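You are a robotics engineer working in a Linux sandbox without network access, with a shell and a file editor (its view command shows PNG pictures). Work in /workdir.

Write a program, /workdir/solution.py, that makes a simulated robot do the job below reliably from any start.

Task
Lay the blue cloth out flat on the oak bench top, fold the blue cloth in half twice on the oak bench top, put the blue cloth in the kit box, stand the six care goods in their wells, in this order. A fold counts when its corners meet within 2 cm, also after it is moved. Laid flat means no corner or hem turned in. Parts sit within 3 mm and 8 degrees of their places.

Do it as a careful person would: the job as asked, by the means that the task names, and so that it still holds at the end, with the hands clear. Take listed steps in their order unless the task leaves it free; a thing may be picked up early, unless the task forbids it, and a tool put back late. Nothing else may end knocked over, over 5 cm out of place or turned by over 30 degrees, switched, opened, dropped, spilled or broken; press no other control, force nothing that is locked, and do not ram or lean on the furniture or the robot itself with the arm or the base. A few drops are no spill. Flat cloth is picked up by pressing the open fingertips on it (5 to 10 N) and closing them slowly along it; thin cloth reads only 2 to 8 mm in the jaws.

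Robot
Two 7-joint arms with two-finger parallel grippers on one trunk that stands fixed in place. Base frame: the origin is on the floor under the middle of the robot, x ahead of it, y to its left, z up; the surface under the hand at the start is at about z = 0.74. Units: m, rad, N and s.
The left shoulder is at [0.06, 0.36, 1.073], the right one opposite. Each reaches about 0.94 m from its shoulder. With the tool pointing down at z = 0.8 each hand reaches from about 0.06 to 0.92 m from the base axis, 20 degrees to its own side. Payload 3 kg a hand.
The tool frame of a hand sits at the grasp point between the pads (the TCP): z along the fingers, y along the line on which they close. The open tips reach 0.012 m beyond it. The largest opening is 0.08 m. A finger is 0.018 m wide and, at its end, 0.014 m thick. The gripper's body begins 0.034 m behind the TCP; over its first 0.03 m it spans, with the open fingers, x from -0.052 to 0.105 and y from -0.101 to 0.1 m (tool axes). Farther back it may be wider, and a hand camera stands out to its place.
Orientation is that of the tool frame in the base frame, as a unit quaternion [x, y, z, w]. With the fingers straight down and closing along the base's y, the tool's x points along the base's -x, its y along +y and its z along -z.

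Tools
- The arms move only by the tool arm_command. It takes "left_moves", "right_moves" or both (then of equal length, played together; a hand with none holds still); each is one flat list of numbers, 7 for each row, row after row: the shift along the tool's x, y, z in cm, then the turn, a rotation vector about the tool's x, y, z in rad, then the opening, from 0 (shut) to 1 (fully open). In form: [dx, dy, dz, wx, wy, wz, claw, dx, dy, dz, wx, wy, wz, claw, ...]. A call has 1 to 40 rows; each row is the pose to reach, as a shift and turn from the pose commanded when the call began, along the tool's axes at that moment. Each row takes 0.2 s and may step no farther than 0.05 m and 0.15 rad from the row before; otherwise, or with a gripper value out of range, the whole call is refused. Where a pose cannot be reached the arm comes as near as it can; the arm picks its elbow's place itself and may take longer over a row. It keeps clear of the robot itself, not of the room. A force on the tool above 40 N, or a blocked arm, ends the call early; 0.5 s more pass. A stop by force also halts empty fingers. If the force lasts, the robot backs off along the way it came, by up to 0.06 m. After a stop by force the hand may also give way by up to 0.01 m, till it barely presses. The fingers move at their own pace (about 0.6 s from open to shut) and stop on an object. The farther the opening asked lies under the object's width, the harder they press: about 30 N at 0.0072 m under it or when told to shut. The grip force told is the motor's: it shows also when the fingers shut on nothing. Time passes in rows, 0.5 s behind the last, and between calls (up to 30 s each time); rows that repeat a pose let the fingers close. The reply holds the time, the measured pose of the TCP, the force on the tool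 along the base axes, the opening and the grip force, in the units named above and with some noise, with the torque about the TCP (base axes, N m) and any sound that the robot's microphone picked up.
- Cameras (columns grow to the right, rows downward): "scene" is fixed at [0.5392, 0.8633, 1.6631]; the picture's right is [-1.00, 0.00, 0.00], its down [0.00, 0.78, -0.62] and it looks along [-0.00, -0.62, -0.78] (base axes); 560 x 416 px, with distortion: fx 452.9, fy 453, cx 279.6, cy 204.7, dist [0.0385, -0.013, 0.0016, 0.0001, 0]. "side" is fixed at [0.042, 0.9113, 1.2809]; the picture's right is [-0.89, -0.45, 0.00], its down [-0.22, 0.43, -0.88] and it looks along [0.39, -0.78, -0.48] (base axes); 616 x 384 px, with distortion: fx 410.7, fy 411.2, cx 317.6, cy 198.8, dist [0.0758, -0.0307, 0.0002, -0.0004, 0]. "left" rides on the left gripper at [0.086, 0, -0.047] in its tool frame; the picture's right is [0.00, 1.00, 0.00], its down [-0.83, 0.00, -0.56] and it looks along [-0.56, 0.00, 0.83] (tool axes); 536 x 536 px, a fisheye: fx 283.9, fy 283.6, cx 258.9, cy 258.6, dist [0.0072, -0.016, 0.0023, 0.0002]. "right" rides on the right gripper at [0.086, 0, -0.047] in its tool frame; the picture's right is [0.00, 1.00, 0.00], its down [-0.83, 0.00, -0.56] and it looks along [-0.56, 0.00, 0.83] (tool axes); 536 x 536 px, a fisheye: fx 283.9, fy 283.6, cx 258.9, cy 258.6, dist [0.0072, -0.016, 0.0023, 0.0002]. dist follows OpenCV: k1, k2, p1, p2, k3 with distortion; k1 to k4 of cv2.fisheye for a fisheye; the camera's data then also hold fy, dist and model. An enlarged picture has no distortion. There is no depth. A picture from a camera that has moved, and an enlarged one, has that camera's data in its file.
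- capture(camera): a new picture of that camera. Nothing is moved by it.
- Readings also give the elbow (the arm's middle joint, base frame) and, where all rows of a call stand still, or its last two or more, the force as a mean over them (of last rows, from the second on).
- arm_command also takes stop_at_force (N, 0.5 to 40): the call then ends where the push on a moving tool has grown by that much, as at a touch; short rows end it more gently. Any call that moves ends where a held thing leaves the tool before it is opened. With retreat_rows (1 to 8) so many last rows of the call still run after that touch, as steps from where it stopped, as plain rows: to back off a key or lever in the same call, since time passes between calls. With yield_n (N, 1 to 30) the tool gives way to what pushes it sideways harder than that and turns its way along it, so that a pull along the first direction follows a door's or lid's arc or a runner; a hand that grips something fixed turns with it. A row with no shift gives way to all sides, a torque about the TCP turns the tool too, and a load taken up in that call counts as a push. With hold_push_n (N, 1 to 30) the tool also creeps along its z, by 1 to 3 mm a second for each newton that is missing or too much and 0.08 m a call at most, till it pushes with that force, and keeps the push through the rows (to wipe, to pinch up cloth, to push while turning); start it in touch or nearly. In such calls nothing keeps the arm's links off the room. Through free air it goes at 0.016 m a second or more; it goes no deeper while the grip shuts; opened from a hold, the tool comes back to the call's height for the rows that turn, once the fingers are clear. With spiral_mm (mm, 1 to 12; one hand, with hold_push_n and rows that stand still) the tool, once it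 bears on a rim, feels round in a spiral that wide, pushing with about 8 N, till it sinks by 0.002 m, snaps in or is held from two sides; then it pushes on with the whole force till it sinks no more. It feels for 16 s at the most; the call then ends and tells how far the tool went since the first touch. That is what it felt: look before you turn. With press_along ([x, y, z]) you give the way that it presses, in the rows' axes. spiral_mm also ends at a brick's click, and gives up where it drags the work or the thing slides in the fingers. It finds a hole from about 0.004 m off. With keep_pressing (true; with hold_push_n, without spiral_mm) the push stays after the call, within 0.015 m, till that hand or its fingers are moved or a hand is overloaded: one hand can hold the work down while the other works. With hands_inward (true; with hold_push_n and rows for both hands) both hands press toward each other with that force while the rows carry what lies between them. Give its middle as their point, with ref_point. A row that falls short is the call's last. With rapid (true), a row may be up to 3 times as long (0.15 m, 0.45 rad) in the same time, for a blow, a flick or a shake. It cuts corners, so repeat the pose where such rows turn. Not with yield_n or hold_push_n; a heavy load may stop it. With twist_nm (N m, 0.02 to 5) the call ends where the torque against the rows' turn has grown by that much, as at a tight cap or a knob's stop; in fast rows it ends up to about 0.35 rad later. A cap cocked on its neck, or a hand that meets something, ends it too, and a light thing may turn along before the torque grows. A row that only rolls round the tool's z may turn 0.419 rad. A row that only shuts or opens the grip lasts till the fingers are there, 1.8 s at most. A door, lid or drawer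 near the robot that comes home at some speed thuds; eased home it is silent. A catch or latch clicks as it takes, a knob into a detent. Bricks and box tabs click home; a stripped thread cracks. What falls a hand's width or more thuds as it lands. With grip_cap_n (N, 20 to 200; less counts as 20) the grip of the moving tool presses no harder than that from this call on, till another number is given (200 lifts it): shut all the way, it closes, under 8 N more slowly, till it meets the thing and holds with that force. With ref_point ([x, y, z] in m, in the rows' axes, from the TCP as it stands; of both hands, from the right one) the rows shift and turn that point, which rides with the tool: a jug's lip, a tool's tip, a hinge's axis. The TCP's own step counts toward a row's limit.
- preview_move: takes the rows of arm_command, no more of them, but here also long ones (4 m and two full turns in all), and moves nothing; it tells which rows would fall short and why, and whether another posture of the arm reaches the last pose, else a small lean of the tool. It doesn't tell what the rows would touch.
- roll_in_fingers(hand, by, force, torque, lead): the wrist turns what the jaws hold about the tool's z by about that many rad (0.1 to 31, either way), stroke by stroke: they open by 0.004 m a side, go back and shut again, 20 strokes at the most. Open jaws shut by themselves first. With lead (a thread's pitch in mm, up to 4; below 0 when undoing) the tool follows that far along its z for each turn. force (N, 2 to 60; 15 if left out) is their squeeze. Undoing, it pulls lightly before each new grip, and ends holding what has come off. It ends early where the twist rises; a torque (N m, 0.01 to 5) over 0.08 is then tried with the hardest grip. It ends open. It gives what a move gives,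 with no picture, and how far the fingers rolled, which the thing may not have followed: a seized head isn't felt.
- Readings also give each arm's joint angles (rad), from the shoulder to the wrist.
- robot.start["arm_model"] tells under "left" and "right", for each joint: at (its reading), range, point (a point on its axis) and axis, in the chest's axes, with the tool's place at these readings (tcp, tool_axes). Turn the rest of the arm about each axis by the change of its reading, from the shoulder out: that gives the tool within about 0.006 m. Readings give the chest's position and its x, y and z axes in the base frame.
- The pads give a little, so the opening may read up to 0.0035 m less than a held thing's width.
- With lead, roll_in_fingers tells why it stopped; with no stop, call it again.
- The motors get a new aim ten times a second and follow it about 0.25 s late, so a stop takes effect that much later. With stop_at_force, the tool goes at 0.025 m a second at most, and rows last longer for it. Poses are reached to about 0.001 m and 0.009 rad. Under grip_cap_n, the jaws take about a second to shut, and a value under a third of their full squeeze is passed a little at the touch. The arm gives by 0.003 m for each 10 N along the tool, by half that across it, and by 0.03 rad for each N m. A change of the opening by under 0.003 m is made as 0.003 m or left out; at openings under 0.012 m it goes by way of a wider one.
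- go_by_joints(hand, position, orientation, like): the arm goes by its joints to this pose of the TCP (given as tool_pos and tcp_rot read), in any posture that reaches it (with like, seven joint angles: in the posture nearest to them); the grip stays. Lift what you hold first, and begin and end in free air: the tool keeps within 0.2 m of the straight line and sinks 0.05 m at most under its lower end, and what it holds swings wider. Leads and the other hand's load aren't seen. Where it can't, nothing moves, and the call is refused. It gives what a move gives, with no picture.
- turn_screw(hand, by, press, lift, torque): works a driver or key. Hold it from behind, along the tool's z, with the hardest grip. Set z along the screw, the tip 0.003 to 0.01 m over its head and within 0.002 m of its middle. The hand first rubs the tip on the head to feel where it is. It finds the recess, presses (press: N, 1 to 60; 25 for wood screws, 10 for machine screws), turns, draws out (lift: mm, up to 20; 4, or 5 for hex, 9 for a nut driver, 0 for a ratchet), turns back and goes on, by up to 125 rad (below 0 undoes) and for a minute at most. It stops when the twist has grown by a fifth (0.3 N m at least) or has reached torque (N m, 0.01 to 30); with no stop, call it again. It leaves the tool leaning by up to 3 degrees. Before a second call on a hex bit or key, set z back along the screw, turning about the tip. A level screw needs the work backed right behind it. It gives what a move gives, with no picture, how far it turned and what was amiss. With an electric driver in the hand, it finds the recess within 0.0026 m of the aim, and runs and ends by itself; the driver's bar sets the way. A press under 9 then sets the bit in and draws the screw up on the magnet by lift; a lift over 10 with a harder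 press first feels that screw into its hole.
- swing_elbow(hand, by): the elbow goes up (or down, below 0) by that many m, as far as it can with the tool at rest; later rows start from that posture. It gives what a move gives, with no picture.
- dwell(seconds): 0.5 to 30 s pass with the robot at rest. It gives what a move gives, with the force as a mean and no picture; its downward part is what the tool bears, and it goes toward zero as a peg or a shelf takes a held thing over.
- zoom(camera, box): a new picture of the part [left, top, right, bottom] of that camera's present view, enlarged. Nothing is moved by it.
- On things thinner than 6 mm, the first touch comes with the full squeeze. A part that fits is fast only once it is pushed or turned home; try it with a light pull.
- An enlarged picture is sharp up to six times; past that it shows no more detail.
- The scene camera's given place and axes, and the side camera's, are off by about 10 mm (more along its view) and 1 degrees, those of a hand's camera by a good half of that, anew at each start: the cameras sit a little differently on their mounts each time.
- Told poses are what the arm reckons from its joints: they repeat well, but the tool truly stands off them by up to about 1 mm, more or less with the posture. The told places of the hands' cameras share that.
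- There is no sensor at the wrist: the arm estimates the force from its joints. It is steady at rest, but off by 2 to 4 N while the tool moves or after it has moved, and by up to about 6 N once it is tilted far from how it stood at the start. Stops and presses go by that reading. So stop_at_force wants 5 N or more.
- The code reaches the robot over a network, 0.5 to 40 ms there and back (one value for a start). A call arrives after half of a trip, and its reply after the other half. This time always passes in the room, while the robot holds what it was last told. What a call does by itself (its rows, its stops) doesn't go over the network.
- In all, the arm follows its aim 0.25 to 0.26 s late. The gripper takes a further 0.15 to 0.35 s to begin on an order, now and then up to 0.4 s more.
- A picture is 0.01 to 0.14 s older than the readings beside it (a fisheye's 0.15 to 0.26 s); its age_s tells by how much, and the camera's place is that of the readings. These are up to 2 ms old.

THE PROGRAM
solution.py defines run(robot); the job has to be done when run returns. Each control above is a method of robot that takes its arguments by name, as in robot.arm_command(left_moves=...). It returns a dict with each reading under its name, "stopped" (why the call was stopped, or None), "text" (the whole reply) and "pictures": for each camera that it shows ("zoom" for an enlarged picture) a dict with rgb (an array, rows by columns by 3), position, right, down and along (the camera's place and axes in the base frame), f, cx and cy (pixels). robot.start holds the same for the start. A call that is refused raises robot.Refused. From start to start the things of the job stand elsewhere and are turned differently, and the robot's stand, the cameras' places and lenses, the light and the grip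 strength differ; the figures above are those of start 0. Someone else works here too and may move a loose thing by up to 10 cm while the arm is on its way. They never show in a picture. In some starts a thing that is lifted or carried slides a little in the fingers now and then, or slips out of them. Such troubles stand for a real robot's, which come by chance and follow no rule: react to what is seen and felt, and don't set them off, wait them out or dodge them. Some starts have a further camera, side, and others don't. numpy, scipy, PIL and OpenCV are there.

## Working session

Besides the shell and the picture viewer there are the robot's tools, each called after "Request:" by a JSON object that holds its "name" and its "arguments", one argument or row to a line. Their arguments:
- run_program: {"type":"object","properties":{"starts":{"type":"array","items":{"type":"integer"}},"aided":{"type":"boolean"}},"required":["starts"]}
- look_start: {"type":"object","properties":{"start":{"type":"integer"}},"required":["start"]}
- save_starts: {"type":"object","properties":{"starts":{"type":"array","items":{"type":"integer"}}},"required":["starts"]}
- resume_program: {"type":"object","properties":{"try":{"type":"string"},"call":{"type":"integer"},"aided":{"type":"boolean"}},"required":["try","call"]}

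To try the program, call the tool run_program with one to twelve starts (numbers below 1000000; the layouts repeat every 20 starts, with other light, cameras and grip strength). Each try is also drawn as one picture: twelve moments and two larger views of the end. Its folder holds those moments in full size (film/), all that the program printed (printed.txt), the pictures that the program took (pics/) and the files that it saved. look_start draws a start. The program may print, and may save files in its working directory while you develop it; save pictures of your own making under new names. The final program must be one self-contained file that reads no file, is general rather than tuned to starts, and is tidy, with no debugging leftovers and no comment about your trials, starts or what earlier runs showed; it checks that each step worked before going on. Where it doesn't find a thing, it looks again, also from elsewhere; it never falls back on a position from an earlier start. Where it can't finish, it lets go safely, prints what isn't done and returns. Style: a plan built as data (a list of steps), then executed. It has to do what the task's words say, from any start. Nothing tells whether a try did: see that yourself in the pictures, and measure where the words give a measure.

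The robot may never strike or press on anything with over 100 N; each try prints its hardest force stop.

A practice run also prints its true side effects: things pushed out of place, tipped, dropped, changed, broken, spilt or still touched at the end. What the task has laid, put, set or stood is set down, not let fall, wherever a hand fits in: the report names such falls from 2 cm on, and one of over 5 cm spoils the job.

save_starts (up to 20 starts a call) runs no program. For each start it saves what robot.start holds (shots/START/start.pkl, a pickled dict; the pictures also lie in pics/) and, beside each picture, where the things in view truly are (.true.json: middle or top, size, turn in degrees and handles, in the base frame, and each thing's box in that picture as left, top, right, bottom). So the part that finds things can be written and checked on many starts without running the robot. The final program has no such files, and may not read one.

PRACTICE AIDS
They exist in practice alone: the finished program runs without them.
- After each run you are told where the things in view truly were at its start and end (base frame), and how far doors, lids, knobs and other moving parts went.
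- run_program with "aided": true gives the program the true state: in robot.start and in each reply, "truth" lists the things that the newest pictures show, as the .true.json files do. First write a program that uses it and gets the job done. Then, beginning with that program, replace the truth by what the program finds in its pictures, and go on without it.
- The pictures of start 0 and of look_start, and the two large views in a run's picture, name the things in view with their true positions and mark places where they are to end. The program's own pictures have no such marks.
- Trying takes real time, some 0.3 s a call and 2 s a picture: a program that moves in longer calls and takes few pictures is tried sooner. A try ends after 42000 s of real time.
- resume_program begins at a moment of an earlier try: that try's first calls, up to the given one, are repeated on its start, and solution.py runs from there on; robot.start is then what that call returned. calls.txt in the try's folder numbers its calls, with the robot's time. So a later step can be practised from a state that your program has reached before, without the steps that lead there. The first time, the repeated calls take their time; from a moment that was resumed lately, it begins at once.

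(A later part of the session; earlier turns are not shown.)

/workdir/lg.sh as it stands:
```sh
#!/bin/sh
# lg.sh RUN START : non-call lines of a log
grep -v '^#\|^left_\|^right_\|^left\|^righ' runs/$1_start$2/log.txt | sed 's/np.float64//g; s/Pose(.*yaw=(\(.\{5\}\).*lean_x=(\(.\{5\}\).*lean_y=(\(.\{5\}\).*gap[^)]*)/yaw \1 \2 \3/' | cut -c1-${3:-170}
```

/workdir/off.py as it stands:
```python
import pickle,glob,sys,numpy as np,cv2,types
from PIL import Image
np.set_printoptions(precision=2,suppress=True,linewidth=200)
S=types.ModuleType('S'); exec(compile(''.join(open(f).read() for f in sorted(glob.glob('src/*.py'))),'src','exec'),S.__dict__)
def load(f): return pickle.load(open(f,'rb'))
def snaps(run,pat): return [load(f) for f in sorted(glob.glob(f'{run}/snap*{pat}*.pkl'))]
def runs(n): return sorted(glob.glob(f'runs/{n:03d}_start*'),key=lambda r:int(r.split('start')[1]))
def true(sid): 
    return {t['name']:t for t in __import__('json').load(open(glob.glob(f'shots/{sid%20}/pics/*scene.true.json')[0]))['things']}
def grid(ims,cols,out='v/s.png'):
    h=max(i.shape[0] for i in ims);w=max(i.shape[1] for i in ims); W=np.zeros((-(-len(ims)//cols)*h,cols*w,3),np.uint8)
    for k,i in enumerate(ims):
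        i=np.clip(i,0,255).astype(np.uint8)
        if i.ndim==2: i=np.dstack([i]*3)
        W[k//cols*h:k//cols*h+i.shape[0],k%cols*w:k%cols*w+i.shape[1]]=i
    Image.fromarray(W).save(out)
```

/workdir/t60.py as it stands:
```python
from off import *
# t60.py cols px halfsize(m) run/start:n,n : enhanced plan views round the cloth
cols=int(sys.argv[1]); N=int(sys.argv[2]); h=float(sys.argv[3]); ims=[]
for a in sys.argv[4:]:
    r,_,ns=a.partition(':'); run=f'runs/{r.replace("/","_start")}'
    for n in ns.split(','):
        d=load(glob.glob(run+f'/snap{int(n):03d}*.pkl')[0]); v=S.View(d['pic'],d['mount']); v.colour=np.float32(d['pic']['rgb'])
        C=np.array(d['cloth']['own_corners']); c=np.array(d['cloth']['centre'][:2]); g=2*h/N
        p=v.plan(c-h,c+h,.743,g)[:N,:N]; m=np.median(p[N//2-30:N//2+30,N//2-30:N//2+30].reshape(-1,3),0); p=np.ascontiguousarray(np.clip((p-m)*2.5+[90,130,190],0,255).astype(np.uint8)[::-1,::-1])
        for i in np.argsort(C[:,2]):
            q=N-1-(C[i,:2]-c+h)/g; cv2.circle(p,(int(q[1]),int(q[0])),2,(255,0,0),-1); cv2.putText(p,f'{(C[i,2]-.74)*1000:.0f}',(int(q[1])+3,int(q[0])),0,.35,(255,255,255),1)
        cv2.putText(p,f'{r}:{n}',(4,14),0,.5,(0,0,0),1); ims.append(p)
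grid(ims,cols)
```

```bash
cd /workdir && grep -n '^#45[6-9] \|^#46[0-2] ' runs/110_start160/log.txt | cut -c1-420; echo; grep -n '^#12[2-6] \|^#14[3-7] \|^#23[7-9] \|^#240 ' runs/110_start157/log.txt | cut -c1-420; echo; grep -n '^#43[0-4] ' runs/110_start159/log.txt | cut -c1-420
```

```text
585:#456  n=17 {'hold_push_n': 7} real=2708 clk=967.9 L=[0.4374, 0.1583, 0.7536, -0.8163, 0.0018, -0.0008] F=[2.5, 0.9, 3.4] o=0.002 g=22.6 e=0.3051 q3=0.197 R=[0.4632, -0.0485, 0.754, 0.8423, 0.0028, 0.0035] F=[1.2, -1.2, 5.4] o=0.0023 g=21.4 e=-0.2489 q3=0.18
586:#457  n=1  real=2712 clk=968.6 L=[0.4376, 0.1591, 0.7811, -0.8163, 0.0, 0.0] F=[2.5, -0.3, 2.1] o=0.002 g=22.1 e=0.3159 q3=0.29 R=[0.4628, -0.0485, 0.7806, 0.8432, 0.0018, 0.0008] F=[1.7, -0.9, 0.8] o=0.0023 g=21.3 e=-0.26 q3=0.218
588:#458  n=13  real=2729 clk=971.9 L=[0.7683, 0.2021, 1.0514, -0.9398, 0.0, 0.0045] F=[2.0, 1.1, 2.4] o=0.002 g=22.1 e=0.338 q3=0.361 R=[0.7678, -0.0059, 1.0507, 0.7192, 0.1787, 0.0886] F=[1.0, 0.7, 0.6] o=0.0023 g=21.9 e=-0.257 q3=0.237
589:#459  n=15 {'stop_at_force': 6} real=2738 clk=973.7 L=[0.7666, 0.2213, 1.051, -0.9407, 0.0009, 0.0018] F=[1.7, -1.5, 1.9] o=0.002 g=21.6 e=0.3462 q3=0.358 R=[0.767, -0.0227, 1.0504, 0.7215, 0.1278, 0.0696] F=[0.8, 3.0, 0.6] o=0.0027 g=22.2 e=-0.2599 q3=0.236 STOP stopped in row 7 (left hand): the force on the tool changed by as much as was asked; the commanded pose now lies on the row's line, as far along as the 
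590:#460  n=14  real=2754 clk=977.0 L=[0.4398, 0.1985, 0.7624, -0.9425, 0.0089, -0.0001] F=[4.1, -2.2, 13.9] o=0.002 g=22.1 e=0.3209 q3=0.175 R=[0.4372, -0.0419, 0.7593, 0.7213, -0.0012, -0.0026] F=[1.5, 0.5, 1.0] o=0.0027 g=22.1 e=-0.2449 q3=0.18
591:#461  n=3  real=2759 clk=978.0 L=[0.4383, 0.1983, 0.7535, -0.9443, 0.0036, -0.0018] F=[2.2, -1.6, 4.6] o=0.002 g=22.6 e=0.3179 q3=0.154 R=[0.4376, -0.0416, 0.756, 0.7213, -0.0012, -0.0026] F=[1.3, 1.9, 0.9] o=0.0027 g=21.6 e=-0.244 q3=0.176 STOP stopped in row 3 (left hand): the force on the tool passed its limit at 76 N (the readings are from after the stop); the commanded pose is now the measured one
592:#462  n=10 {'hold_push_n': 6} real=2772 clk=981.1 L=[0.4239, 0.2118, 0.7533, -0.938, 0.0071, -0.0081] F=[2.1, 0.0, 5.8] o=0.0441 g=0.5 e=0.321 q3=0.126 R=[0.4227, -0.0578, 0.7538, 0.7175, -0.0026, 0.0012] F=[0.7, 1.1, 6.3] o=0.0437 g=0.2 e=-0.2491 q3=0.169

155:#122 go_by_joints n=0 {'hand': 'left'} real=769 clk=247.4 L=[0.549, 0.0924, 1.0409, -1.5693, -0.006, 0.445] F=[0.2, -0.5, 0.0] o=0.08 g=0.1 e=0.275 q3=-0.005
158:#123  n=15  real=774 clk=251.5 L=[0.4155, 0.3136, 0.7691, -0.9201, -0.0018, 0.0009] F=[-0.4, 0.2, -0.1] o=0.0439 g=0.0 e=0.3169 q3=-0.093 R=[0.5582, 0.2036, 0.7713, 0.3, -0.1491, -0.0448] F=[0.1, 0.1, -1.8] o=0.0439 g=0.0 e=-0.116 q3=-0.084
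159:#124  n=5  real=778 clk=253.0 L=[0.4148, 0.3125, 0.7536, -0.9201, -0.0018, 0.0009] F=[-0.5, 1.3, 2.8] o=0.0442 g=0.1 e=0.3171 q3=-0.026 R=[0.5595, 0.2045, 0.7551, 0.3, -0.1389, -0.0453] F=[1.5, 0.6, 0.2] o=0.0439 g=0.1 e=-0.115 q3=-0.084
160:#125  n=17 {'hold_push_n': 7} real=784 clk=254.5 L=[0.4156, 0.3123, 0.7546, -0.9201, 0.0036, -0.0018] F=[0.2, 1.2, 0.6] o=0.0361 g=0.1 e=0.3181 q3=-0.019 R=[0.5599, 0.2053, 0.755, 0.2997, -0.1296, -0.0398] F=[0.4, 1.1, 0.3] o=0.0373 g=0.1 e=-0.1149 q3=-0.086 STOP stopped in row 4 (left hand): the force on the tool passed its limit at 72 N (the readings are from after the stop); the commanded pose is now the measu
161:#126  n=7  real=802 clk=258.4 L=[0.4155, 0.3125, 0.7538, -0.9201, 0.0036, -0.0018] F=[-1.1, 1.7, 2.5] o=0.003 g=12.8 e=0.3181 q3=-0.019 R=[0.5597, 0.2056, 0.7548, 0.2997, -0.1276, -0.0395] F=[-0.1, 0.5, 1.0] o=0.0 g=16.2 e=-0.1149 q3=-0.086
183:#143 snap25 left see_lay-cloth-flat ([[0.391, 0.377, 0.747], [0.472, 0.168, 0.741], [0.417, 0.063, 0.741], [0.605, 0.237, 0.753]], 0.47, 0.768)
186:#144  n=19  real=833 clk=285.2 L=[0.4159, 0.3353, 0.771, -1.0338, 0.0027, 0.0008] F=[-1.6, 0.9, 0.0] o=0.0439 g=0.0 e=0.3541 q3=0.017 R=[0.5577, 0.2198, 0.7706, 3.1636, 0.0, -0.002] F=[0.7, 0.6, -0.6] o=0.0439 g=0.1 e=-0.1341 q3=0.206
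187:#145  n=5  real=840 clk=287.5 L=[0.4132, 0.334, 0.7533, -1.0239, 0.0017, -0.001] F=[-0.2, 0.5, 2.2] o=0.0437 g=0.1 e=0.3518 q3=0.007 R=[0.5567, 0.219, 0.754, 3.1716, 0.002, 0.0] F=[1.0, 0.4, 0.4] o=0.0439 g=0.0 e=-0.133 q3=0.204
188:#146  n=17 {'hold_push_n': 7} real=847 clk=289.2 L=[0.4136, 0.3333, 0.7534, -1.0177, -0.0022, -0.008] F=[-0.9, 1.2, 0.8] o=0.0382 g=0.0 e=0.3542 q3=0.03 R=[0.5576, 0.2196, 0.7539, 3.1696, 0.006, 0.0001] F=[1.0, 1.1, 3.0] o=0.0359 g=0.1 e=-0.1319 q3=0.202 STOP stopped in row 4 (left hand): the force on the tool passed its limit at 53 N (the readings are from after the stop); the commanded pose is now the measured 
189:#147  n=7  real=875 clk=295.9 L=[0.4145, 0.3336, 0.7537, -1.0194, 0.0006, -0.0072] F=[-0.8, 1.1, 3.3] o=0.003 g=6.2 e=0.355 q3=0.026 R=[0.5576, 0.2199, 0.7543, 3.1696, 0.006, 0.0021] F=[0.2, 1.2, 2.1] o=0.0018 g=17.2 e=-0.132 q3=0.204
303:#237 snap35 left see_fold-cloth-half ([[0.557, 0.025, 0.747], [0.558, 0.308, 0.746], [0.554, 0.314, 0.746], [0.553, 0.028, 0.741]], 0.48, 0.753)
307:#238  n=11  real=1383 clk=497.4 L=[0.4875, 0.2698, 0.77, -1.5736, -0.0042, -0.0014] F=[-0.2, 0.8, -0.4] o=0.0697 g=0.1 e=0.3338 q3=0.079 R=[0.5799, -0.2695, 0.9603, 1.568, -0.0028, 0.0] F=[0.0, -0.6, 0.6] o=0.0798 g=0.0 e=-0.3359 q3=-0.199
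308:#239  n=5  real=1386 clk=498.9 L=[0.4871, 0.2691, 0.7553, -1.5637, 0.0056, 0.0028] F=[-0.8, 0.7, 0.4] o=0.0697 g=0.0 e=0.329 q3=0.047
309:#240  n=26 {'hold_push_n': 10} real=1389 clk=499.9 L=[0.4876, 0.2687, 0.754, -1.5637, 0.0014, 0.0014] F=[-1.7, 1.0, 3.7] o=0.0702 g=0.5 e=0.3289 q3=0.052 STOP stopped in row 3 (left hand): the force on the tool passed its limit at 56 N (the readings are from after the stop); the commanded pose is now the measured one

543:#430  n=12  real=2271 clk=893.4 L=[0.3321, 0.2077, 1.0497, -1.5934, 0.0028, -0.0] F=[0.1, 0.5, 0.0] o=0.0024 g=36.3 e=0.3529 q3=0.365 R=[0.3321, -0.008, 1.0503, -0.7321, 0.0026, 0.0012] F=[0.1, -0.6, 0.3] o=0.0024 g=8.5 e=-0.3879 q3=-0.342
544:#431  n=14 {'stop_at_force': 6} real=2276 clk=894.5 L=[0.3325, 0.2119, 1.0504, -1.592, 0.0056, -0.0029] F=[1.0, -4.1, 0.8] o=0.0024 g=36.0 e=0.3541 q3=0.354 R=[0.3316, -0.0098, 1.0513, -0.7302, 0.0014, 0.0037] F=[-0.6, 4.1, 1.1] o=0.0027 g=8.2 e=-0.39 q3=-0.34 STOP stopped in row 3 (left hand): the force on the tool changed by as much as was asked; the commanded pose now lies on the row's line, as far along as th
545:#432  n=14  real=2293 clk=897.8 L=[0.6606, 0.1879, 0.7556, -1.6019, -0.007, 0.0044] F=[-0.2, -0.8, 0.7] o=0.0024 g=36.0 e=0.331 q3=0.241 R=[0.6623, -0.0316, 0.7571, -0.7384, -0.0089, -0.0008] F=[1.1, 1.7, 2.6] o=0.0024 g=8.2 e=-0.1689 q3=-0.323
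546:#433  n=3  real=2299 clk=898.9 L=[0.6605, 0.1878, 0.7541, -1.6019, -0.007, 0.0044] F=[-0.6, -1.2, 0.0] o=0.0024 g=36.0 e=0.3298 q3=0.239 R=[0.6627, -0.0313, 0.7534, -0.7384, -0.007, -0.0016] F=[0.0, 2.1, 3.2] o=0.0024 g=8.4 e=-0.1691 q3=-0.321
547:#434  n=10 {'hold_push_n': 6} real=2308 clk=901.0 L=[0.6707, 0.1886, 0.7523, -1.5991, -0.0028, 0.0029] F=[0.7, 0.2, 1.8] o=0.044 g=0.3 e=0.33 q3=0.239 R=[0.6731, -0.0434, 0.7538, -0.7365, 0.0019, -0.0007] F=[0.1, -0.5, 3.0] o=0.0443 g=0.1 e=-0.1739 q3=-0.321 STOP stopped in row 9 (left hand): the force on the tool passed its limit at 54 N (the readings are from after the stop); the commanded pose is now the measu
```

```bash
cd /workdir && ./lg.sh 110 155 | head -30; ./lg.sh 110 160 | head -30; ls runs/110_start155 | head -30; grep -h 'limit at' runs/*/log.txt | grep -o 'limit at [0-9]* N' | sort | uniq -c | sort -k4 -n | tail -30
```

```text
VARIANT limit=55
STEP look over the bench call 0
edges [ 0.4403  1.1407 -0.6415  0.5603] bay [ 0.7052 -0.22  ] work [0.6228 0.08  ]
STEP get the pink polish jar out of the cloth's way call 25
STEP get the green silk reel out of the cloth's way call 25
found green silk reel stands fit 0.87 err [ 1.  -0.2  0. ] tilt 0 0 yaw 30.0 0
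pick green silk reel [ 0.615  -0.0802  0.775   0.7524  0.      0.    ] (0.025, 0.035, 0, None)
found green silk reel stands fit 0.91 err [-0.3 -1.9  0. ] tilt 0 0 yaw 30.0 0
release [ 0.7413 -0.4912  0.7749]
STEP get the purple pearl vial out of the cloth's way call 45
STEP get the yellow wax stick out of the cloth's way call 45
STEP get the red dusting brush out of the cloth's way call 45
STEP get the teal wash bottle out of the cloth's way call 45
STEP lay the cloth out flat call 45
SHAPE 0 area 0.253 frame [162 194] miss 60 | open 0.25 top 0.801 [ 92  69 163 153 139 104] [[-62, 55], [-2, -14], [-25, -79], [90, 36]]
TOW False [array([ 0.6911,  0.3079,  0.758 , -1.8617])]
hold {'left': 0.0035}
SHAPE 1 area 0.229 frame [155 189] miss 47 | open 0.24 top 0.784 [ 83  95 159  82 173  81] [[-5, 75], [-13, -8], [-42, -93], [61, 26]]
LAY False 0 [array([ 0.5638,  0.144 ,  0.758 , -1.0272]), array([0.6052, 0.0188, 0.7592, 2.3649])]
hold {'left': 0.0032, 'right': 0.0029}
SHAPE 2 area 0.227 frame [124 264] miss 65 | open 0.23 top 0.818 [108  73 105 216 144 148] [[-23, 107], [-44, 1], [-8, -24], [74, -84]]
TROUBLE while spreading the cloth: the right hand cannot reach the cloth
SHAPE 3 area 0.229 frame [123 265] miss 65 | open 0.23 top 0.818 [108  73 105 216 144 148] [[-23, 107], [-44, 1], [-8, -24], [74, -84]]
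TROUBLE while spreading the cloth: the right hand cannot reach the cloth
SHAPE 4 area 0.228 frame [123 264] miss 64 | open 0.23 top 0.818 [108  73 105 216 144 148] [[-23, 107], [-44, 1], [-8, -24], [74, -84]]
TROUBLE while spreading the cloth: the right hand cannot reach the cloth
SHAPE 5 area 0.227 frame [123 264] miss 65 | open 0.23 top 0.818 [108  73 105 216 144 148] [[-23, 107], [-44, 1], [-8, -24], [74, -84]]
TROUBLE while spreading the cloth: the right hand cannot reach the cloth
SHAPE 6 area 0.227 frame [124 265] miss 66 | open 0.23 top 0.818 [108  73 105 216 144 148] [[-23, 107], [-44, 1], [-8, -24], [74, -84]]
TROUBLE while spreading the cloth: the right hand cannot reach the cloth
VARIANT limit=55
STEP look over the bench call 0
edges [ 0.3405  1.0383 -0.6374  0.5595] bay [ 0.6041 -0.2176] work [0.55 0.08]
STEP get the pink polish jar out of the cloth's way call 25
STEP get the green silk reel out of the cloth's way call 25
STEP get the purple pearl vial out of the cloth's way call 25
STEP get the yellow wax stick out of the cloth's way call 25
found yellow wax stick stands fit 0.92 err [-0.3  1.3  0. ] tilt 0 0 yaw 143.0 0
pick yellow wax stick [ 0.5217 -0.0087  0.775   0.7358  0.      0.    ] (0.02, 0.035, 0, None)
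found yellow wax stick stands fit 0.96 err [-1.5  1.6  0. ] tilt 0 0 yaw 143.0 0
FAILED could not get the yellow wax stick out of the cloth's way: stopped on the way: stopped in row 3 (right hand): the held thing left the tool; the commanded pose is n
STEP get the yellow wax stick out of the cloth's way call 39
STEP get the red dusting brush out of the cloth's way call 41
STEP get the teal wash bottle out of the cloth's way call 41
found teal wash bottle stands fit 0.87 err [0.6 1.8 0. ] tilt 0 0 yaw -50.0 0
pick teal wash bottle [ 0.4656 -0.1322  0.78    0.5971  0.      0.    ] (0.031, 0.04000000000000001, 0, None)
found teal wash bottle stands fit 0.92 err [0.5 0.8 0. ] tilt 0 0 yaw -50.0 0
release [ 0.7612 -0.3777  0.7796]
STEP lay the cloth out flat call 59
SHAPE 0 area 0.242 frame [164 171] miss 44 | open 0.24 top 0.799 [ 94  49 164 135 115 114] [[-64, 28], [11, -29], [-9, -74], [64, 73]]
TOW False [array([ 0.6258,  0.3249,  0.758 , -1.8711])]
hold {'left': 0.0027}
SHAPE 1 area 0.216 frame [155 171] miss 73 | open 0.22 top 0.799 [ 86  77 154  61 160  80] [[-27, 61], [-2, -19], [-2, -96], [30, 55]]
LAY False 0 [array([ 0.5168,  0.1331,  0.758 , -1.549 ]), array([0.5925, 0.013 , 0.7592, 1.9714])]
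hold {'left': 0.0035, 'right': 0.0023}
SHAPE 2 area 0.381 frame [230 244] miss 136 | open 0.39 top 0.78 [106 161 243 193 249 129] [[-3, 120], [-3, 14], [-113, -104], [119, -30]]
LAY False 0 [array([ 0.5672,  0.0811,  0.7601, -3.1062]), array([ 0.4028, -0.0148,  0.758 ,  1.6568])]
hold {'left': 0.0016, 'right': 0.0027}
SHAPE 3 area 0.811 frame [272 280] miss 60 | open 0.82 top 0.765 [264 187 269 279 369 331] [[-157, 123], [-76, -128], [110, -132], [122, 137]]
LAY False 0 [array([ 0.6904,  0.1841,  0.7592, -2.2937]), array([0.4525, 0.1734, 0.7607, 1.9727])]
calls.txt
film
film.png
log.txt
pics
printed.txt
snap001_see_look-the-bench_left.pkl
snap002_see_look-the-bench_right.pkl
snap003_see_look-the-bench_left.pkl
snap004_see_look-the-bench_right.pkl
snap005_see_look-the-bench_left.pkl
snap006_see_look-the-bench_right.pkl
snap007_see_look-the-bench_left.pkl
snap008_see_look-the-bench_right.pkl
snap009_see_look-the-bench_right.pkl
snap010_see_look-the-bench_right.pkl
snap011_see_look-the-bench_right.pkl
snap012_see_look-the-bench_right.pkl
snap013_see_get-green-way_right.pkl
snap014_see_get-green-way_right.pkl
snap015_see_get-green-way_right.pkl
snap016_see_get-green-way_right.pkl
snap017_see_lay-cloth-flat_left.pkl
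snap018_see_lay-cloth-flat_left.pkl
snap019_see_lay-cloth-flat_left.pkl
snap020_see_lay-cloth-flat_right.pkl
snap021_see_lay-cloth-flat_left.pkl
snap022_see_lay-cloth-flat_right.pkl
snap023_see_lay-cloth-flat_left.pkl
snap024_see_lay-cloth-flat_right.pkl
     56 limit at 40 N
      8 limit at 41 N
      6 limit at 42 N
      7 limit at 43 N
      4 limit at 44 N
      6 limit at 45 N
      7 limit at 46 N
      8 limit at 47 N
      9 limit at 48 N
      5 limit at 49 N
      8 limit at 50 N
      5 limit at 51 N
      2 limit at 52 N
      5 limit at 53 N
      4 limit at 54 N
      5 limit at 55 N
      8 limit at 56 N
      2 limit at 57 N
      1 limit at 59 N
      1 limit at 61 N
      3 limit at 62 N
      1 limit at 66 N
      1 limit at 72 N
      1 limit at 76 N
      2 limit at 130 N
```

```bash
cd /workdir && sed -n '/^SHAPE 1 /,/^SHAPE 2 /p' runs/110_start155/log.txt | cut -c1-330; cat t38.py; python3 t38.py 3 400 110/155:19 110/155:20 110/155:21
```

```text
SHAPE 1 area 0.229 frame [155 189] miss 47 | open 0.24 top 0.784 [ 83  95 159  82 173  81] [[-5, 75], [-13, -8], [-42, -93], [61, 26]]
LAY False 0 [array([ 0.5638,  0.144 ,  0.758 , -1.0272]), array([0.6052, 0.0188, 0.7592, 2.3649])]
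#56  n=14  real=190 clk=90.8 L=[0.564, 0.1427, 0.7703, -1.0266, 0.0017, -0.001] F=[0.4, 1.4, 0.2] o=0.0442 g=0.0 e=0.301 q3=0.195 R=[0.6059, 0.0187, 0.7695, 2.3616, -0.1099, 0.1015] F=[-0.6, 0.7, 0.7] o=0.0438 g=0.1 e=-0.245 q3=0.274
#57  n=5  real=200 clk=92.3 L=[0.5641, 0.1438, 0.755, -1.0266, 0.0062, -0.0012] F=[-1.6, 0.9, 5.8] o=0.0438 g=0.1 e=0.2971 q3=0.175 R=[0.6053, 0.0183, 0.7563, 2.3705, -0.1025, 0.1042] F=[0.2, -0.1, 7.3] o=0.0438 g=0.1 e=-0.2431 q3=0.271
#58  n=17 {'hold_push_n': 7} real=263 clk=102.1 L=[0.5651, 0.1437, 0.7557, -1.0284, 0.0079, -0.0022] F=[-0.8, 0.6, 1.7] o=0.0109 g=0.2 e=0.298 q3=0.178 R=[0.6055, 0.0186, 0.7572, 2.3661, -0.1033, 0.1071] F=[0.0, 0.7, 2.1] o=0.0058 g=0.2 e=-0.2441 q3=0.274 STOP stopped in row 10 (right hand): the held thing left the tool; the com
#59  n=7  real=320 clk=108.8 L=[0.5648, 0.1437, 0.7556, -1.0284, 0.0079, -0.0022] F=[-1.4, 0.2, 2.0] o=0.0032 g=11.3 e=0.298 q3=0.178 R=[0.6064, 0.0193, 0.7571, 2.3661, -0.1033, 0.1071] F=[0.6, 1.0, 2.9] o=0.0029 g=35.4 e=-0.2441 q3=0.274
#60  n=1  real=328 clk=109.7 L=[0.5643, 0.1441, 0.785, -1.0284, 0.0079, -0.0022] F=[-1.0, 1.3, 0.2] o=0.0032 g=11.2 e=0.304 q3=0.208 R=[0.6056, 0.0186, 0.7866, 2.3642, -0.1032, 0.1071] F=[1.5, 1.0, 0.5] o=0.0029 g=35.8 e=-0.249 q3=0.29
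hold {'left': 0.0032, 'right': 0.0029}
#61  n=12  real=361 clk=113.8 L=[0.8011, 0.1666, 1.05, -1.3439, 0.0941, -0.0263] F=[-1.1, 1.7, -0.9] o=0.0032 g=10.5 e=0.3349 q3=0.504 R=[0.8003, 0.0352, 1.05, 2.0485, 0.2826, 0.321] F=[1.1, 0.4, -0.8] o=0.0029 g=36.3 e=-0.2539 q3=0.279
#62  n=23 {'stop_at_force': 6} real=378 clk=116.1 L=[0.7997, 0.199, 1.0494, -1.3482, 0.069, -0.0193] F=[-0.1, -0.1, -1.5] o=0.0032 g=11.6 e=0.347 q3=0.499 R=[0.7993, 0.0027, 1.0501, 2.0485, 0.2287, 0.287] F=[1.9, 2.8, 0.4] o=0.0029 g=36.3 e=-0.2659 q3=0.283 STOP stopped in row 9 (right hand): the force on the tool changed by as 
#63  n=14  real=405 clk=119.4 L=[0.5089, 0.1757, 0.7609, -1.3498, -0.0056, -0.0006] F=[0.1, -2.6, -1.6] o=0.0032 g=11.0 e=0.3419 q3=0.349 R=[0.5101, -0.0171, 0.7594, 2.0374, -0.0702, 0.1303] F=[1.1, 2.5, 0.9] o=0.0029 g=36.0 e=-0.2601 q3=0.298
#64  n=3  real=413 clk=120.5 L=[0.5091, 0.1754, 0.7548, -1.3498, -0.0069, -0.0022] F=[-2.1, -1.4, 5.3] o=0.0032 g=11.1 e=0.3409 q3=0.337 R=[0.5103, -0.0167, 0.7572, 2.0374, -0.0702, 0.1303] F=[-0.4, 1.3, 7.3] o=0.0029 g=36.2 e=-0.2599 q3=0.297
#65  n=10 {'hold_push_n': 6} real=428 clk=123.0 L=[0.4943, 0.1808, 0.7534, -1.3426, -0.0028, -0.0003] F=[-0.9, 0.7, 3.6] o=0.0442 g=0.5 e=0.3401 q3=0.318 R=[0.4957, -0.0269, 0.7565, 2.0418, -0.0667, 0.1325] F=[2.9, 2.7, 5.0] o=0.0438 g=0.0 e=-0.2639 q3=0.305
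#66  n=6  real=440 clk=125.5 L=[0.4944, 0.1801, 0.7548, -1.3442, -0.0097, -0.0025] F=[-0.6, -0.2, -1.5] o=0.0438 g=0.1 e=0.3412 q3=0.33 R=[0.4953, -0.0281, 0.7575, 2.0418, -0.075, 0.1305] F=[1.1, 1.9, 0.2] o=0.0435 g=0.0 e=-0.265 q3=0.309
#67  n=6  real=446 clk=127.2 L=[0.494, 0.2253, 0.8538, -1.3442, -0.0094, -0.0053] F=[-1.0, -1.2, 0.7] o=0.0438 g=0.1 e=0.3561 q3=0.588 R=[0.4953, -0.0737, 0.8567, 2.0418, -0.075, 0.1305] F=[-0.6, 1.5, -1.8] o=0.0435 g=0.1 e=-0.306 q3=0.426
#68  n=11  real=457 clk=130.0 L=[0.622, 0.0018, 1.0395, -1.5693, 0.0039, 0.4581] F=[-2.5, -0.2, 0.4] o=0.08 g=0.1 e=0.2491 q3=0.602 R=[0.5796, -0.3605, 0.9614, 1.5765, 0.0014, -0.0042] F=[0.2, 0.6, 1.1] o=0.0797 g=0.0 e=-0.364 q3=0.173
#69 snap19 left see_lay-cloth-flat ([[0.588, -0.161, 0.741], [0.571, -0.268, 0.741], [0.626, -0.313, 0.946], [0.685, -0.368, 0.771]], 0.18, 0.972)
#70 go_by_joints n=0 {'hand': 'left'} real=469 clk=132.0 L=[0.6217, 0.0017, 1.0392, -1.5708, 0.0043, 0.455] F=[-0.2, 0.7, -2.5] o=0.08 g=0.0 e=0.1949 q3=-0.176
#71  n=14  real=487 clk=135.6 L=[0.5801, 0.5201, 0.962, -1.5736, -0.0028, 0.0057] F=[0.1, 0.7, -0.4] o=0.08 g=0.1 e=0.3781 q3=-0.457 R=[0.5905, -0.2474, 1.0408, 1.5751, 0.011, -0.4491] F=[0.4, -0.1, 0.2] o=0.0797 g=0.0 e=-0.33 q3=0.307
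#72 snap20 right see_lay-cloth-flat ([[0.593, -0.162, 0.741], [0.572, -0.268, 0.74], [0.608, -0.293, 0.799], [0.69, -0.353, 0.769]], 0.23, 0.818)
#73 go_by_joints n=0 {'hand': 'left'} real=488 clk=137.2 L=[0.5803, 0.5199, 0.9627, -1.5736, -0.0042, 0.0071] F=[-1.1, 2.2, 0.0] o=0.08 g=0.1 e=0.395 q3=-0.021
SHAPE 2 area 0.227 frame [124 264] miss 65 | open 0.23 top 0.818 [108  73 105 216 144 148] [[-23, 107], [-44, 1], [-8, -24], [74, -84]]
from off import *
# t38.py cols px run/start:n,n : whole pictures
cols=int(sys.argv[1]); N=int(sys.argv[2]); ims=[]
for a in sys.argv[3:]:
    r,_,ns=a.partition(':'); run=f'runs/{r.replace("/","_start")}'
    for n in ns.split(','):
        f=glob.glob(run+f'/snap{int(n):03d}*.pkl')[0]; d=load(f); p=np.ascontiguousarray(d['pic']['rgb']); k=N/max(p.shape[:2])
        p=cv2.resize(p,None,fx=k,fy=k,interpolation=cv2.INTER_CUBIC); cv2.putText(p,f'{r}:{n}',(4,14),0,.5,(255,255,0),1); ims.append(p)
grid(ims,cols)
```

View /workdir/runs/110_start155/film.png

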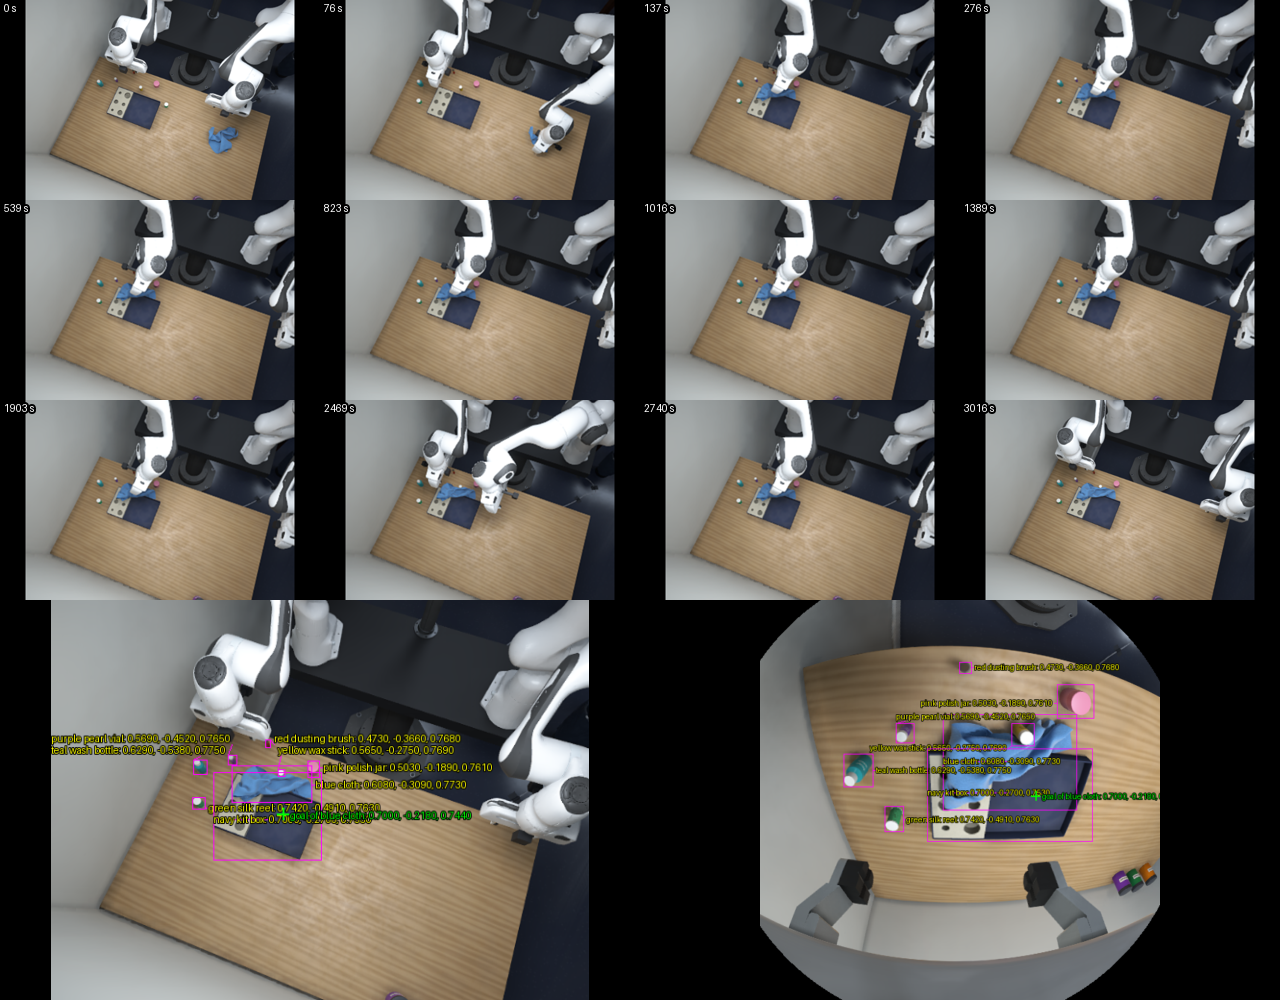

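```bash
cd /workdir && for s in 154 156 158 159 160 163 165 168; do echo "== $s"; grep -B2 -h '^SHAPE \(f1\|f2\|f3\|box\)' runs/110_start$s/log.txt | grep '^SHAPE\|snap' | sed 's/see_[a-z-]*//; s/area.*frame//; s/| open.*\] \[\[.*//' | cut -c1-200; done
```

```text
== 154
#219 snap35 right  ([[0.554, -0.065, 0.744], [0.554, 0.223, 0.741], [0.559, 0.222, 0.747], [0.555, -0.058, 0.753]], 0.5, 0.753)
SHAPE f1  [144 292] miss 4 
#235 snap37 left  ([[0.562, 0.21, 0.743], [0.559, 0.22, 0.751], [0.561, 0.217, 0.745], [0.564, 0.213, 0.744]], 0.26, 0.753)
SHAPE f2  [146 146] miss 5 
#244 snap39 right  ([[0.8, 0.071, 0.743], [0.791, 0.069, 0.75], [0.793, 0.07, 0.744], [0.798, 0.073, 0.743]], 0.26, 0.753)
SHAPE f3  [144 147] miss 4 
#256 snap41 right  ([[0.671, -0.194, 0.746], [0.658, -0.206, 0.75], [0.664, -0.203, 0.748], [0.669, -0.197, 0.747]], 0.24, 0.778)
SHAPE box  [145 152] miss 17 
#336 snap52 right  ([[0.554, -0.068, 0.746], [0.566, 0.218, 0.741], [0.543, 0.227, 0.751], [0.557, -0.057, 0.753]], 0.51, 0.756)
SHAPE f1  [151 298] miss 13 
#422 snap62 left  ([[0.569, -0.061, 0.741], [0.569, 0.219, 0.743], [0.563, 0.22, 0.748], [0.564, -0.063, 0.742]], 0.51, 0.754)
SHAPE f1  [143 295] miss 6 
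#437 snap64 left  ([[0.566, 0.209, 0.741], [0.572, 0.207, 0.751], [0.567, 0.203, 0.746], [0.559, 0.209, 0.742]], 0.25, 0.768)
SHAPE f2  [140 149] miss 10 
#447 snap66 right  ([[0.793, 0.068, 0.741], [0.787, 0.07, 0.751], [0.792, 0.074, 0.746], [0.8, 0.068, 0.742]], 0.26, 0.767)
SHAPE f3  [145 148] miss 16 
#558 snap81 right  ([[0.554, -0.065, 0.743], [0.551, -0.06, 0.755], [0.557, 0.221, 0.744], [0.555, 0.219, 0.741]], 0.51, 0.755)
SHAPE f1  [145 294] miss 9 
#574 snap83 left  ([[0.556, 0.212, 0.743], [0.555, 0.216, 0.752], [0.555, 0.22, 0.75], [0.554, 0.222, 0.751]], 0.26, 0.763)
SHAPE f2  [147 148] miss 7 
#584 snap85 right  ([[0.798, 0.067, 0.743], [0.795, 0.066, 0.752], [0.791, 0.066, 0.749], [0.788, 0.065, 0.751]], 0.27, 0.763)
SHAPE f3  [146 151] miss 8 
#596 snap87 right  ([[0.671, -0.19, 0.747], [0.666, -0.195, 0.757], [0.66, -0.195, 0.753], [0.655, -0.199, 0.753]], 0.26, 0.77)
SHAPE box  [147 150] miss 10 
#727 snap120 right  ([[0.672, -0.189, 0.747], [0.667, -0.195, 0.757], [0.661, -0.195, 0.753], [0.656, -0.198, 0.753]], 0.25, 0.77)
SHAPE box  [148 150] miss 8 
== 156
#102 snap22 right  ([[0.554, 0.224, 0.741], [0.557, -0.061, 0.741], [0.558, -0.066, 0.744], [0.556, 0.22, 0.746]], 0.52, 0.75)
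SHAPE f1  [146 293] miss 5 
#118 snap24 left  ([[0.55, 0.11, 0.752], [0.558, 0.109, 0.741], [0.559, 0.105, 0.743], [0.552, 0.109, 0.745]], 0.26, 0.754)
SHAPE f2  [147 148] miss 7 
#127 snap26 right  ([[0.735, -0.033, 0.752], [0.736, -0.025, 0.741], [0.739, -0.024, 0.743], [0.736, -0.031, 0.745]], 0.27, 0.753)
SHAPE f3  [147 148] miss 6 
#139 snap28 right  ([[0.626, -0.321, 0.754], [0.631, -0.311, 0.745], [0.632, -0.312, 0.747], [0.628, -0.321, 0.749]], 0.25, 0.772)
SHAPE box  [145 154] miss 15 
#262 snap44 left  ([[0.598, 0.233, 0.741], [0.564, 0.216, 0.75], [0.564, -0.065, 0.744], [0.566, -0.05, 0.743]], 0.5, 0.759)
SHAPE f1  [145 297] miss 13 
#485 snap70 left  ([[0.566, 0.224, 0.745], [0.569, -0.064, 0.744], [0.566, -0.065, 0.745], [0.57, 0.212, 0.761]], 0.5, 0.761)
SHAPE f1  [145 292] miss 8 
#500 snap72 left  ([[0.565, 0.139, 0.748], [0.563, 0.145, 0.742], [0.561, 0.145, 0.743], [0.562, 0.14, 0.744]], 0.26, 0.755)
SHAPE f2  [147 149] miss 6 
#510 snap74 right  ([[0.731, -0.027, 0.748], [0.733, -0.033, 0.742], [0.734, -0.033, 0.743], [0.733, -0.027, 0.744]], 0.26, 0.754)
SHAPE f3  [148 149] miss 5 
#521 snap76 right  ([[0.618, -0.297, 0.754], [0.623, -0.299, 0.749], [0.618, -0.298, 0.748], [0.618, -0.295, 0.75]], 0.25, 0.764)
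SHAPE box  [150 150] miss 9 
#682 snap113 right  ([[0.624, -0.299, 0.754], [0.629, -0.301, 0.749], [0.624, -0.3, 0.748], [0.625, -0.297, 0.75]], 0.25, 0.763)
SHAPE box  [149 151] miss 8 
== 158
#130 snap27 left  ([[0.57, 0.262, 0.741], [0.568, 0.262, 0.751], [0.563, -0.021, 0.745], [0.568, -0.02, 0.741]], 0.51, 0.755)
SHAPE f1  [144 290] miss 6 
#145 snap29 left  ([[0.549, 0.31, 0.758], [0.545, 0.297, 0.742], [0.539, 0.299, 0.741], [0.543, 0.301, 0.741]], 0.26, 0.758)
SHAPE f2  [144 145] miss 4 
#156 snap31 left  ([[0.827, 0.165, 0.757], [0.831, 0.177, 0.742], [0.837, 0.175, 0.741], [0.833, 0.173, 0.741]], 0.27, 0.757)
SHAPE f3  [144 144] miss 5 
#169 snap33 right  ([[0.669, -0.113, 0.76], [0.673, -0.099, 0.747], [0.682, -0.098, 0.747], [0.682, -0.099, 0.745]], 0.25, 0.767)
SHAPE box  [145 151] miss 8 
#306 snap67 right  ([[0.669, -0.113, 0.76], [0.673, -0.099, 0.747], [0.682, -0.097, 0.747], [0.682, -0.099, 0.745]], 0.26, 0.767)
SHAPE box  [146 151] miss 9 
== 159
#585 snap71 right  ([[0.553, -0.064, 0.747], [0.552, 0.22, 0.748], [0.558, 0.224, 0.753], [0.556, -0.057, 0.755]], 0.5, 0.755)
SHAPE f1  [145 293] miss 5 
#601 snap73 left  ([[0.559, 0.194, 0.745], [0.555, 0.197, 0.75], [0.56, 0.191, 0.747], [0.56, 0.195, 0.746]], 0.26, 0.757)
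SHAPE f2  [146 146] miss 6 
#611 snap75 right  ([[0.781, 0.07, 0.745], [0.777, 0.067, 0.75], [0.784, 0.072, 0.747], [0.78, 0.071, 0.746]], 0.27, 0.756)
SHAPE f3  [146 147] miss 5 
#623 snap77 right  ([[0.612, -0.183, 0.748], [0.598, -0.191, 0.755], [0.609, -0.186, 0.752], [0.608, -0.186, 0.751]], 0.24, 0.772)
SHAPE box  [145 146] miss 14 
== 160
#157 snap33 right  ([[0.533, -0.078, 0.741], [0.532, -0.063, 0.757], [0.553, 0.205, 0.744], [0.556, 0.208, 0.743]], 0.48, 0.769)
SHAPE f1  [143 291] miss 15 
#172 snap35 left  ([[0.559, 0.259, 0.741], [0.56, 0.266, 0.75], [0.546, 0.255, 0.747], [0.548, 0.259, 0.747]], 0.26, 0.76)
SHAPE f2  [145 151] miss 9 
#181 snap37 left  ([[0.824, 0.126, 0.741], [0.817, 0.127, 0.75], [0.828, 0.114, 0.747], [0.825, 0.116, 0.747]], 0.26, 0.76)
SHAPE f3  [145 151] miss 9 
#195 snap39 right  ([[0.667, -0.132, 0.745], [0.658, -0.136, 0.757], [0.667, -0.154, 0.753], [0.657, -0.151, 0.751]], 0.27, 0.769)
SHAPE box  [147 160] miss 17 
== 163
#220 snap37 left  ([[0.566, 0.26, 0.744], [0.566, -0.028, 0.743], [0.562, -0.025, 0.742], [0.573, 0.254, 0.762]], 0.51, 0.762)
SHAPE f1  [143 292] miss 8 
#235 snap39 left  ([[0.554, 0.318, 0.765], [0.541, 0.304, 0.741], [0.537, 0.306, 0.741], [0.552, 0.305, 0.743]], 0.26, 0.769)
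SHAPE f2  [145 146] miss 5 
#246 snap41 left  ([[0.819, 0.161, 0.764], [0.833, 0.175, 0.741], [0.837, 0.172, 0.741], [0.822, 0.173, 0.742]], 0.25, 0.768)
SHAPE f3  [144 145] miss 5 
#259 snap43 right  ([[0.623, -0.093, 0.764], [0.644, -0.083, 0.745], [0.648, -0.082, 0.745], [0.637, -0.083, 0.748]], 0.24, 0.792)
SHAPE box  [145 150] miss 18 
== 165
#175 snap31 left  ([[0.554, 0.312, 0.741], [0.554, 0.026, 0.744], [0.558, 0.023, 0.748], [0.553, 0.308, 0.75]], 0.5, 0.754)
SHAPE f1  [145 293] miss 7 
#190 snap33 left  ([[0.565, 0.59, 0.745], [0.552, 0.421, 0.742], [0.556, 0.422, 0.746], [0.543, 0.406, 0.761]], 0.3, 0.778)
SHAPE f2  [167 208] miss 68 
#304 snap48 left  ([[0.554, 0.312, 0.741], [0.553, 0.311, 0.747], [0.557, 0.028, 0.748], [0.555, 0.028, 0.744]], 0.51, 0.752)
SHAPE f1  [144 292] miss 6 
#320 snap50 left  ([[0.546, 0.387, 0.752], [0.547, 0.384, 0.742], [0.555, 0.397, 0.743], [0.552, 0.396, 0.741]], 0.26, 0.756)
SHAPE f2  [148 149] miss 8 
#330 snap52 left  ([[0.79, 0.213, 0.752], [0.793, 0.214, 0.742], [0.78, 0.222, 0.743], [0.781, 0.219, 0.742]], 0.27, 0.756)
SHAPE f3  [147 148] miss 8 
#343 snap54 right  ([[0.609, -0.041, 0.757], [0.611, -0.039, 0.747], [0.6, -0.033, 0.749], [0.601, -0.032, 0.747]], 0.26, 0.764)
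SHAPE box  [149 152] miss 9 
#481 snap87 right  ([[0.615, -0.038, 0.757], [0.618, -0.036, 0.747], [0.607, -0.034, 0.748], [0.608, -0.034, 0.745]], 0.26, 0.764)
SHAPE box  [148 151] miss 7 
#487 snap88 right  ([[0.615, -0.038, 0.757], [0.618, -0.036, 0.747], [0.607, -0.034, 0.748], [0.608, -0.034, 0.745]], 0.26, 0.764)
SHAPE box  [148 151] miss 7 
== 168
#174 snap34 left  ([[0.57, 0.311, 0.742], [0.568, 0.026, 0.741], [0.563, 0.025, 0.748], [0.564, 0.312, 0.742]], 0.51, 0.754)
SHAPE f1  [144 292] miss 5 
#190 snap36 left  ([[0.491, 0.374, 0.761], [0.485, 0.356, 0.741], [0.48, 0.355, 0.746], [0.491, 0.35, 0.752]], 0.26, 0.772)
SHAPE f2  [146 150] miss 7 
#201 snap38 left  ([[0.672, 0.199, 0.761], [0.68, 0.216, 0.741], [0.684, 0.218, 0.745], [0.674, 0.223, 0.751]], 0.27, 0.767)
SHAPE f3  [146 151] miss 7 
#215 snap40 right  ([[0.505, -0.047, 0.764], [0.513, -0.034, 0.746], [0.511, -0.035, 0.752], [0.502, -0.033, 0.756]], 0.26, 0.765)
SHAPE box  [146 146] miss 9 
#357 snap73 right  ([[0.506, -0.046, 0.764], [0.514, -0.033, 0.746], [0.512, -0.034, 0.752], [0.503, -0.032, 0.756]], 0.26, 0.765)
SHAPE box  [146 147] miss 9 
#363 snap74 right  ([[0.506, -0.046, 0.764], [0.514, -0.033, 0.746], [0.512, -0.034, 0.752], [0.503, -0.032, 0.756]], 0.26, 0.765)
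SHAPE box  [146 147] miss 9 
```

```bash
cd /workdir && python3 t60.py 4 330 .11 110/158:29,33 110/163:39,43 110/168:36,40 110/160:35,39 110/154:41,87 110/159:77 110/156:28
```

```text
(no output)
```

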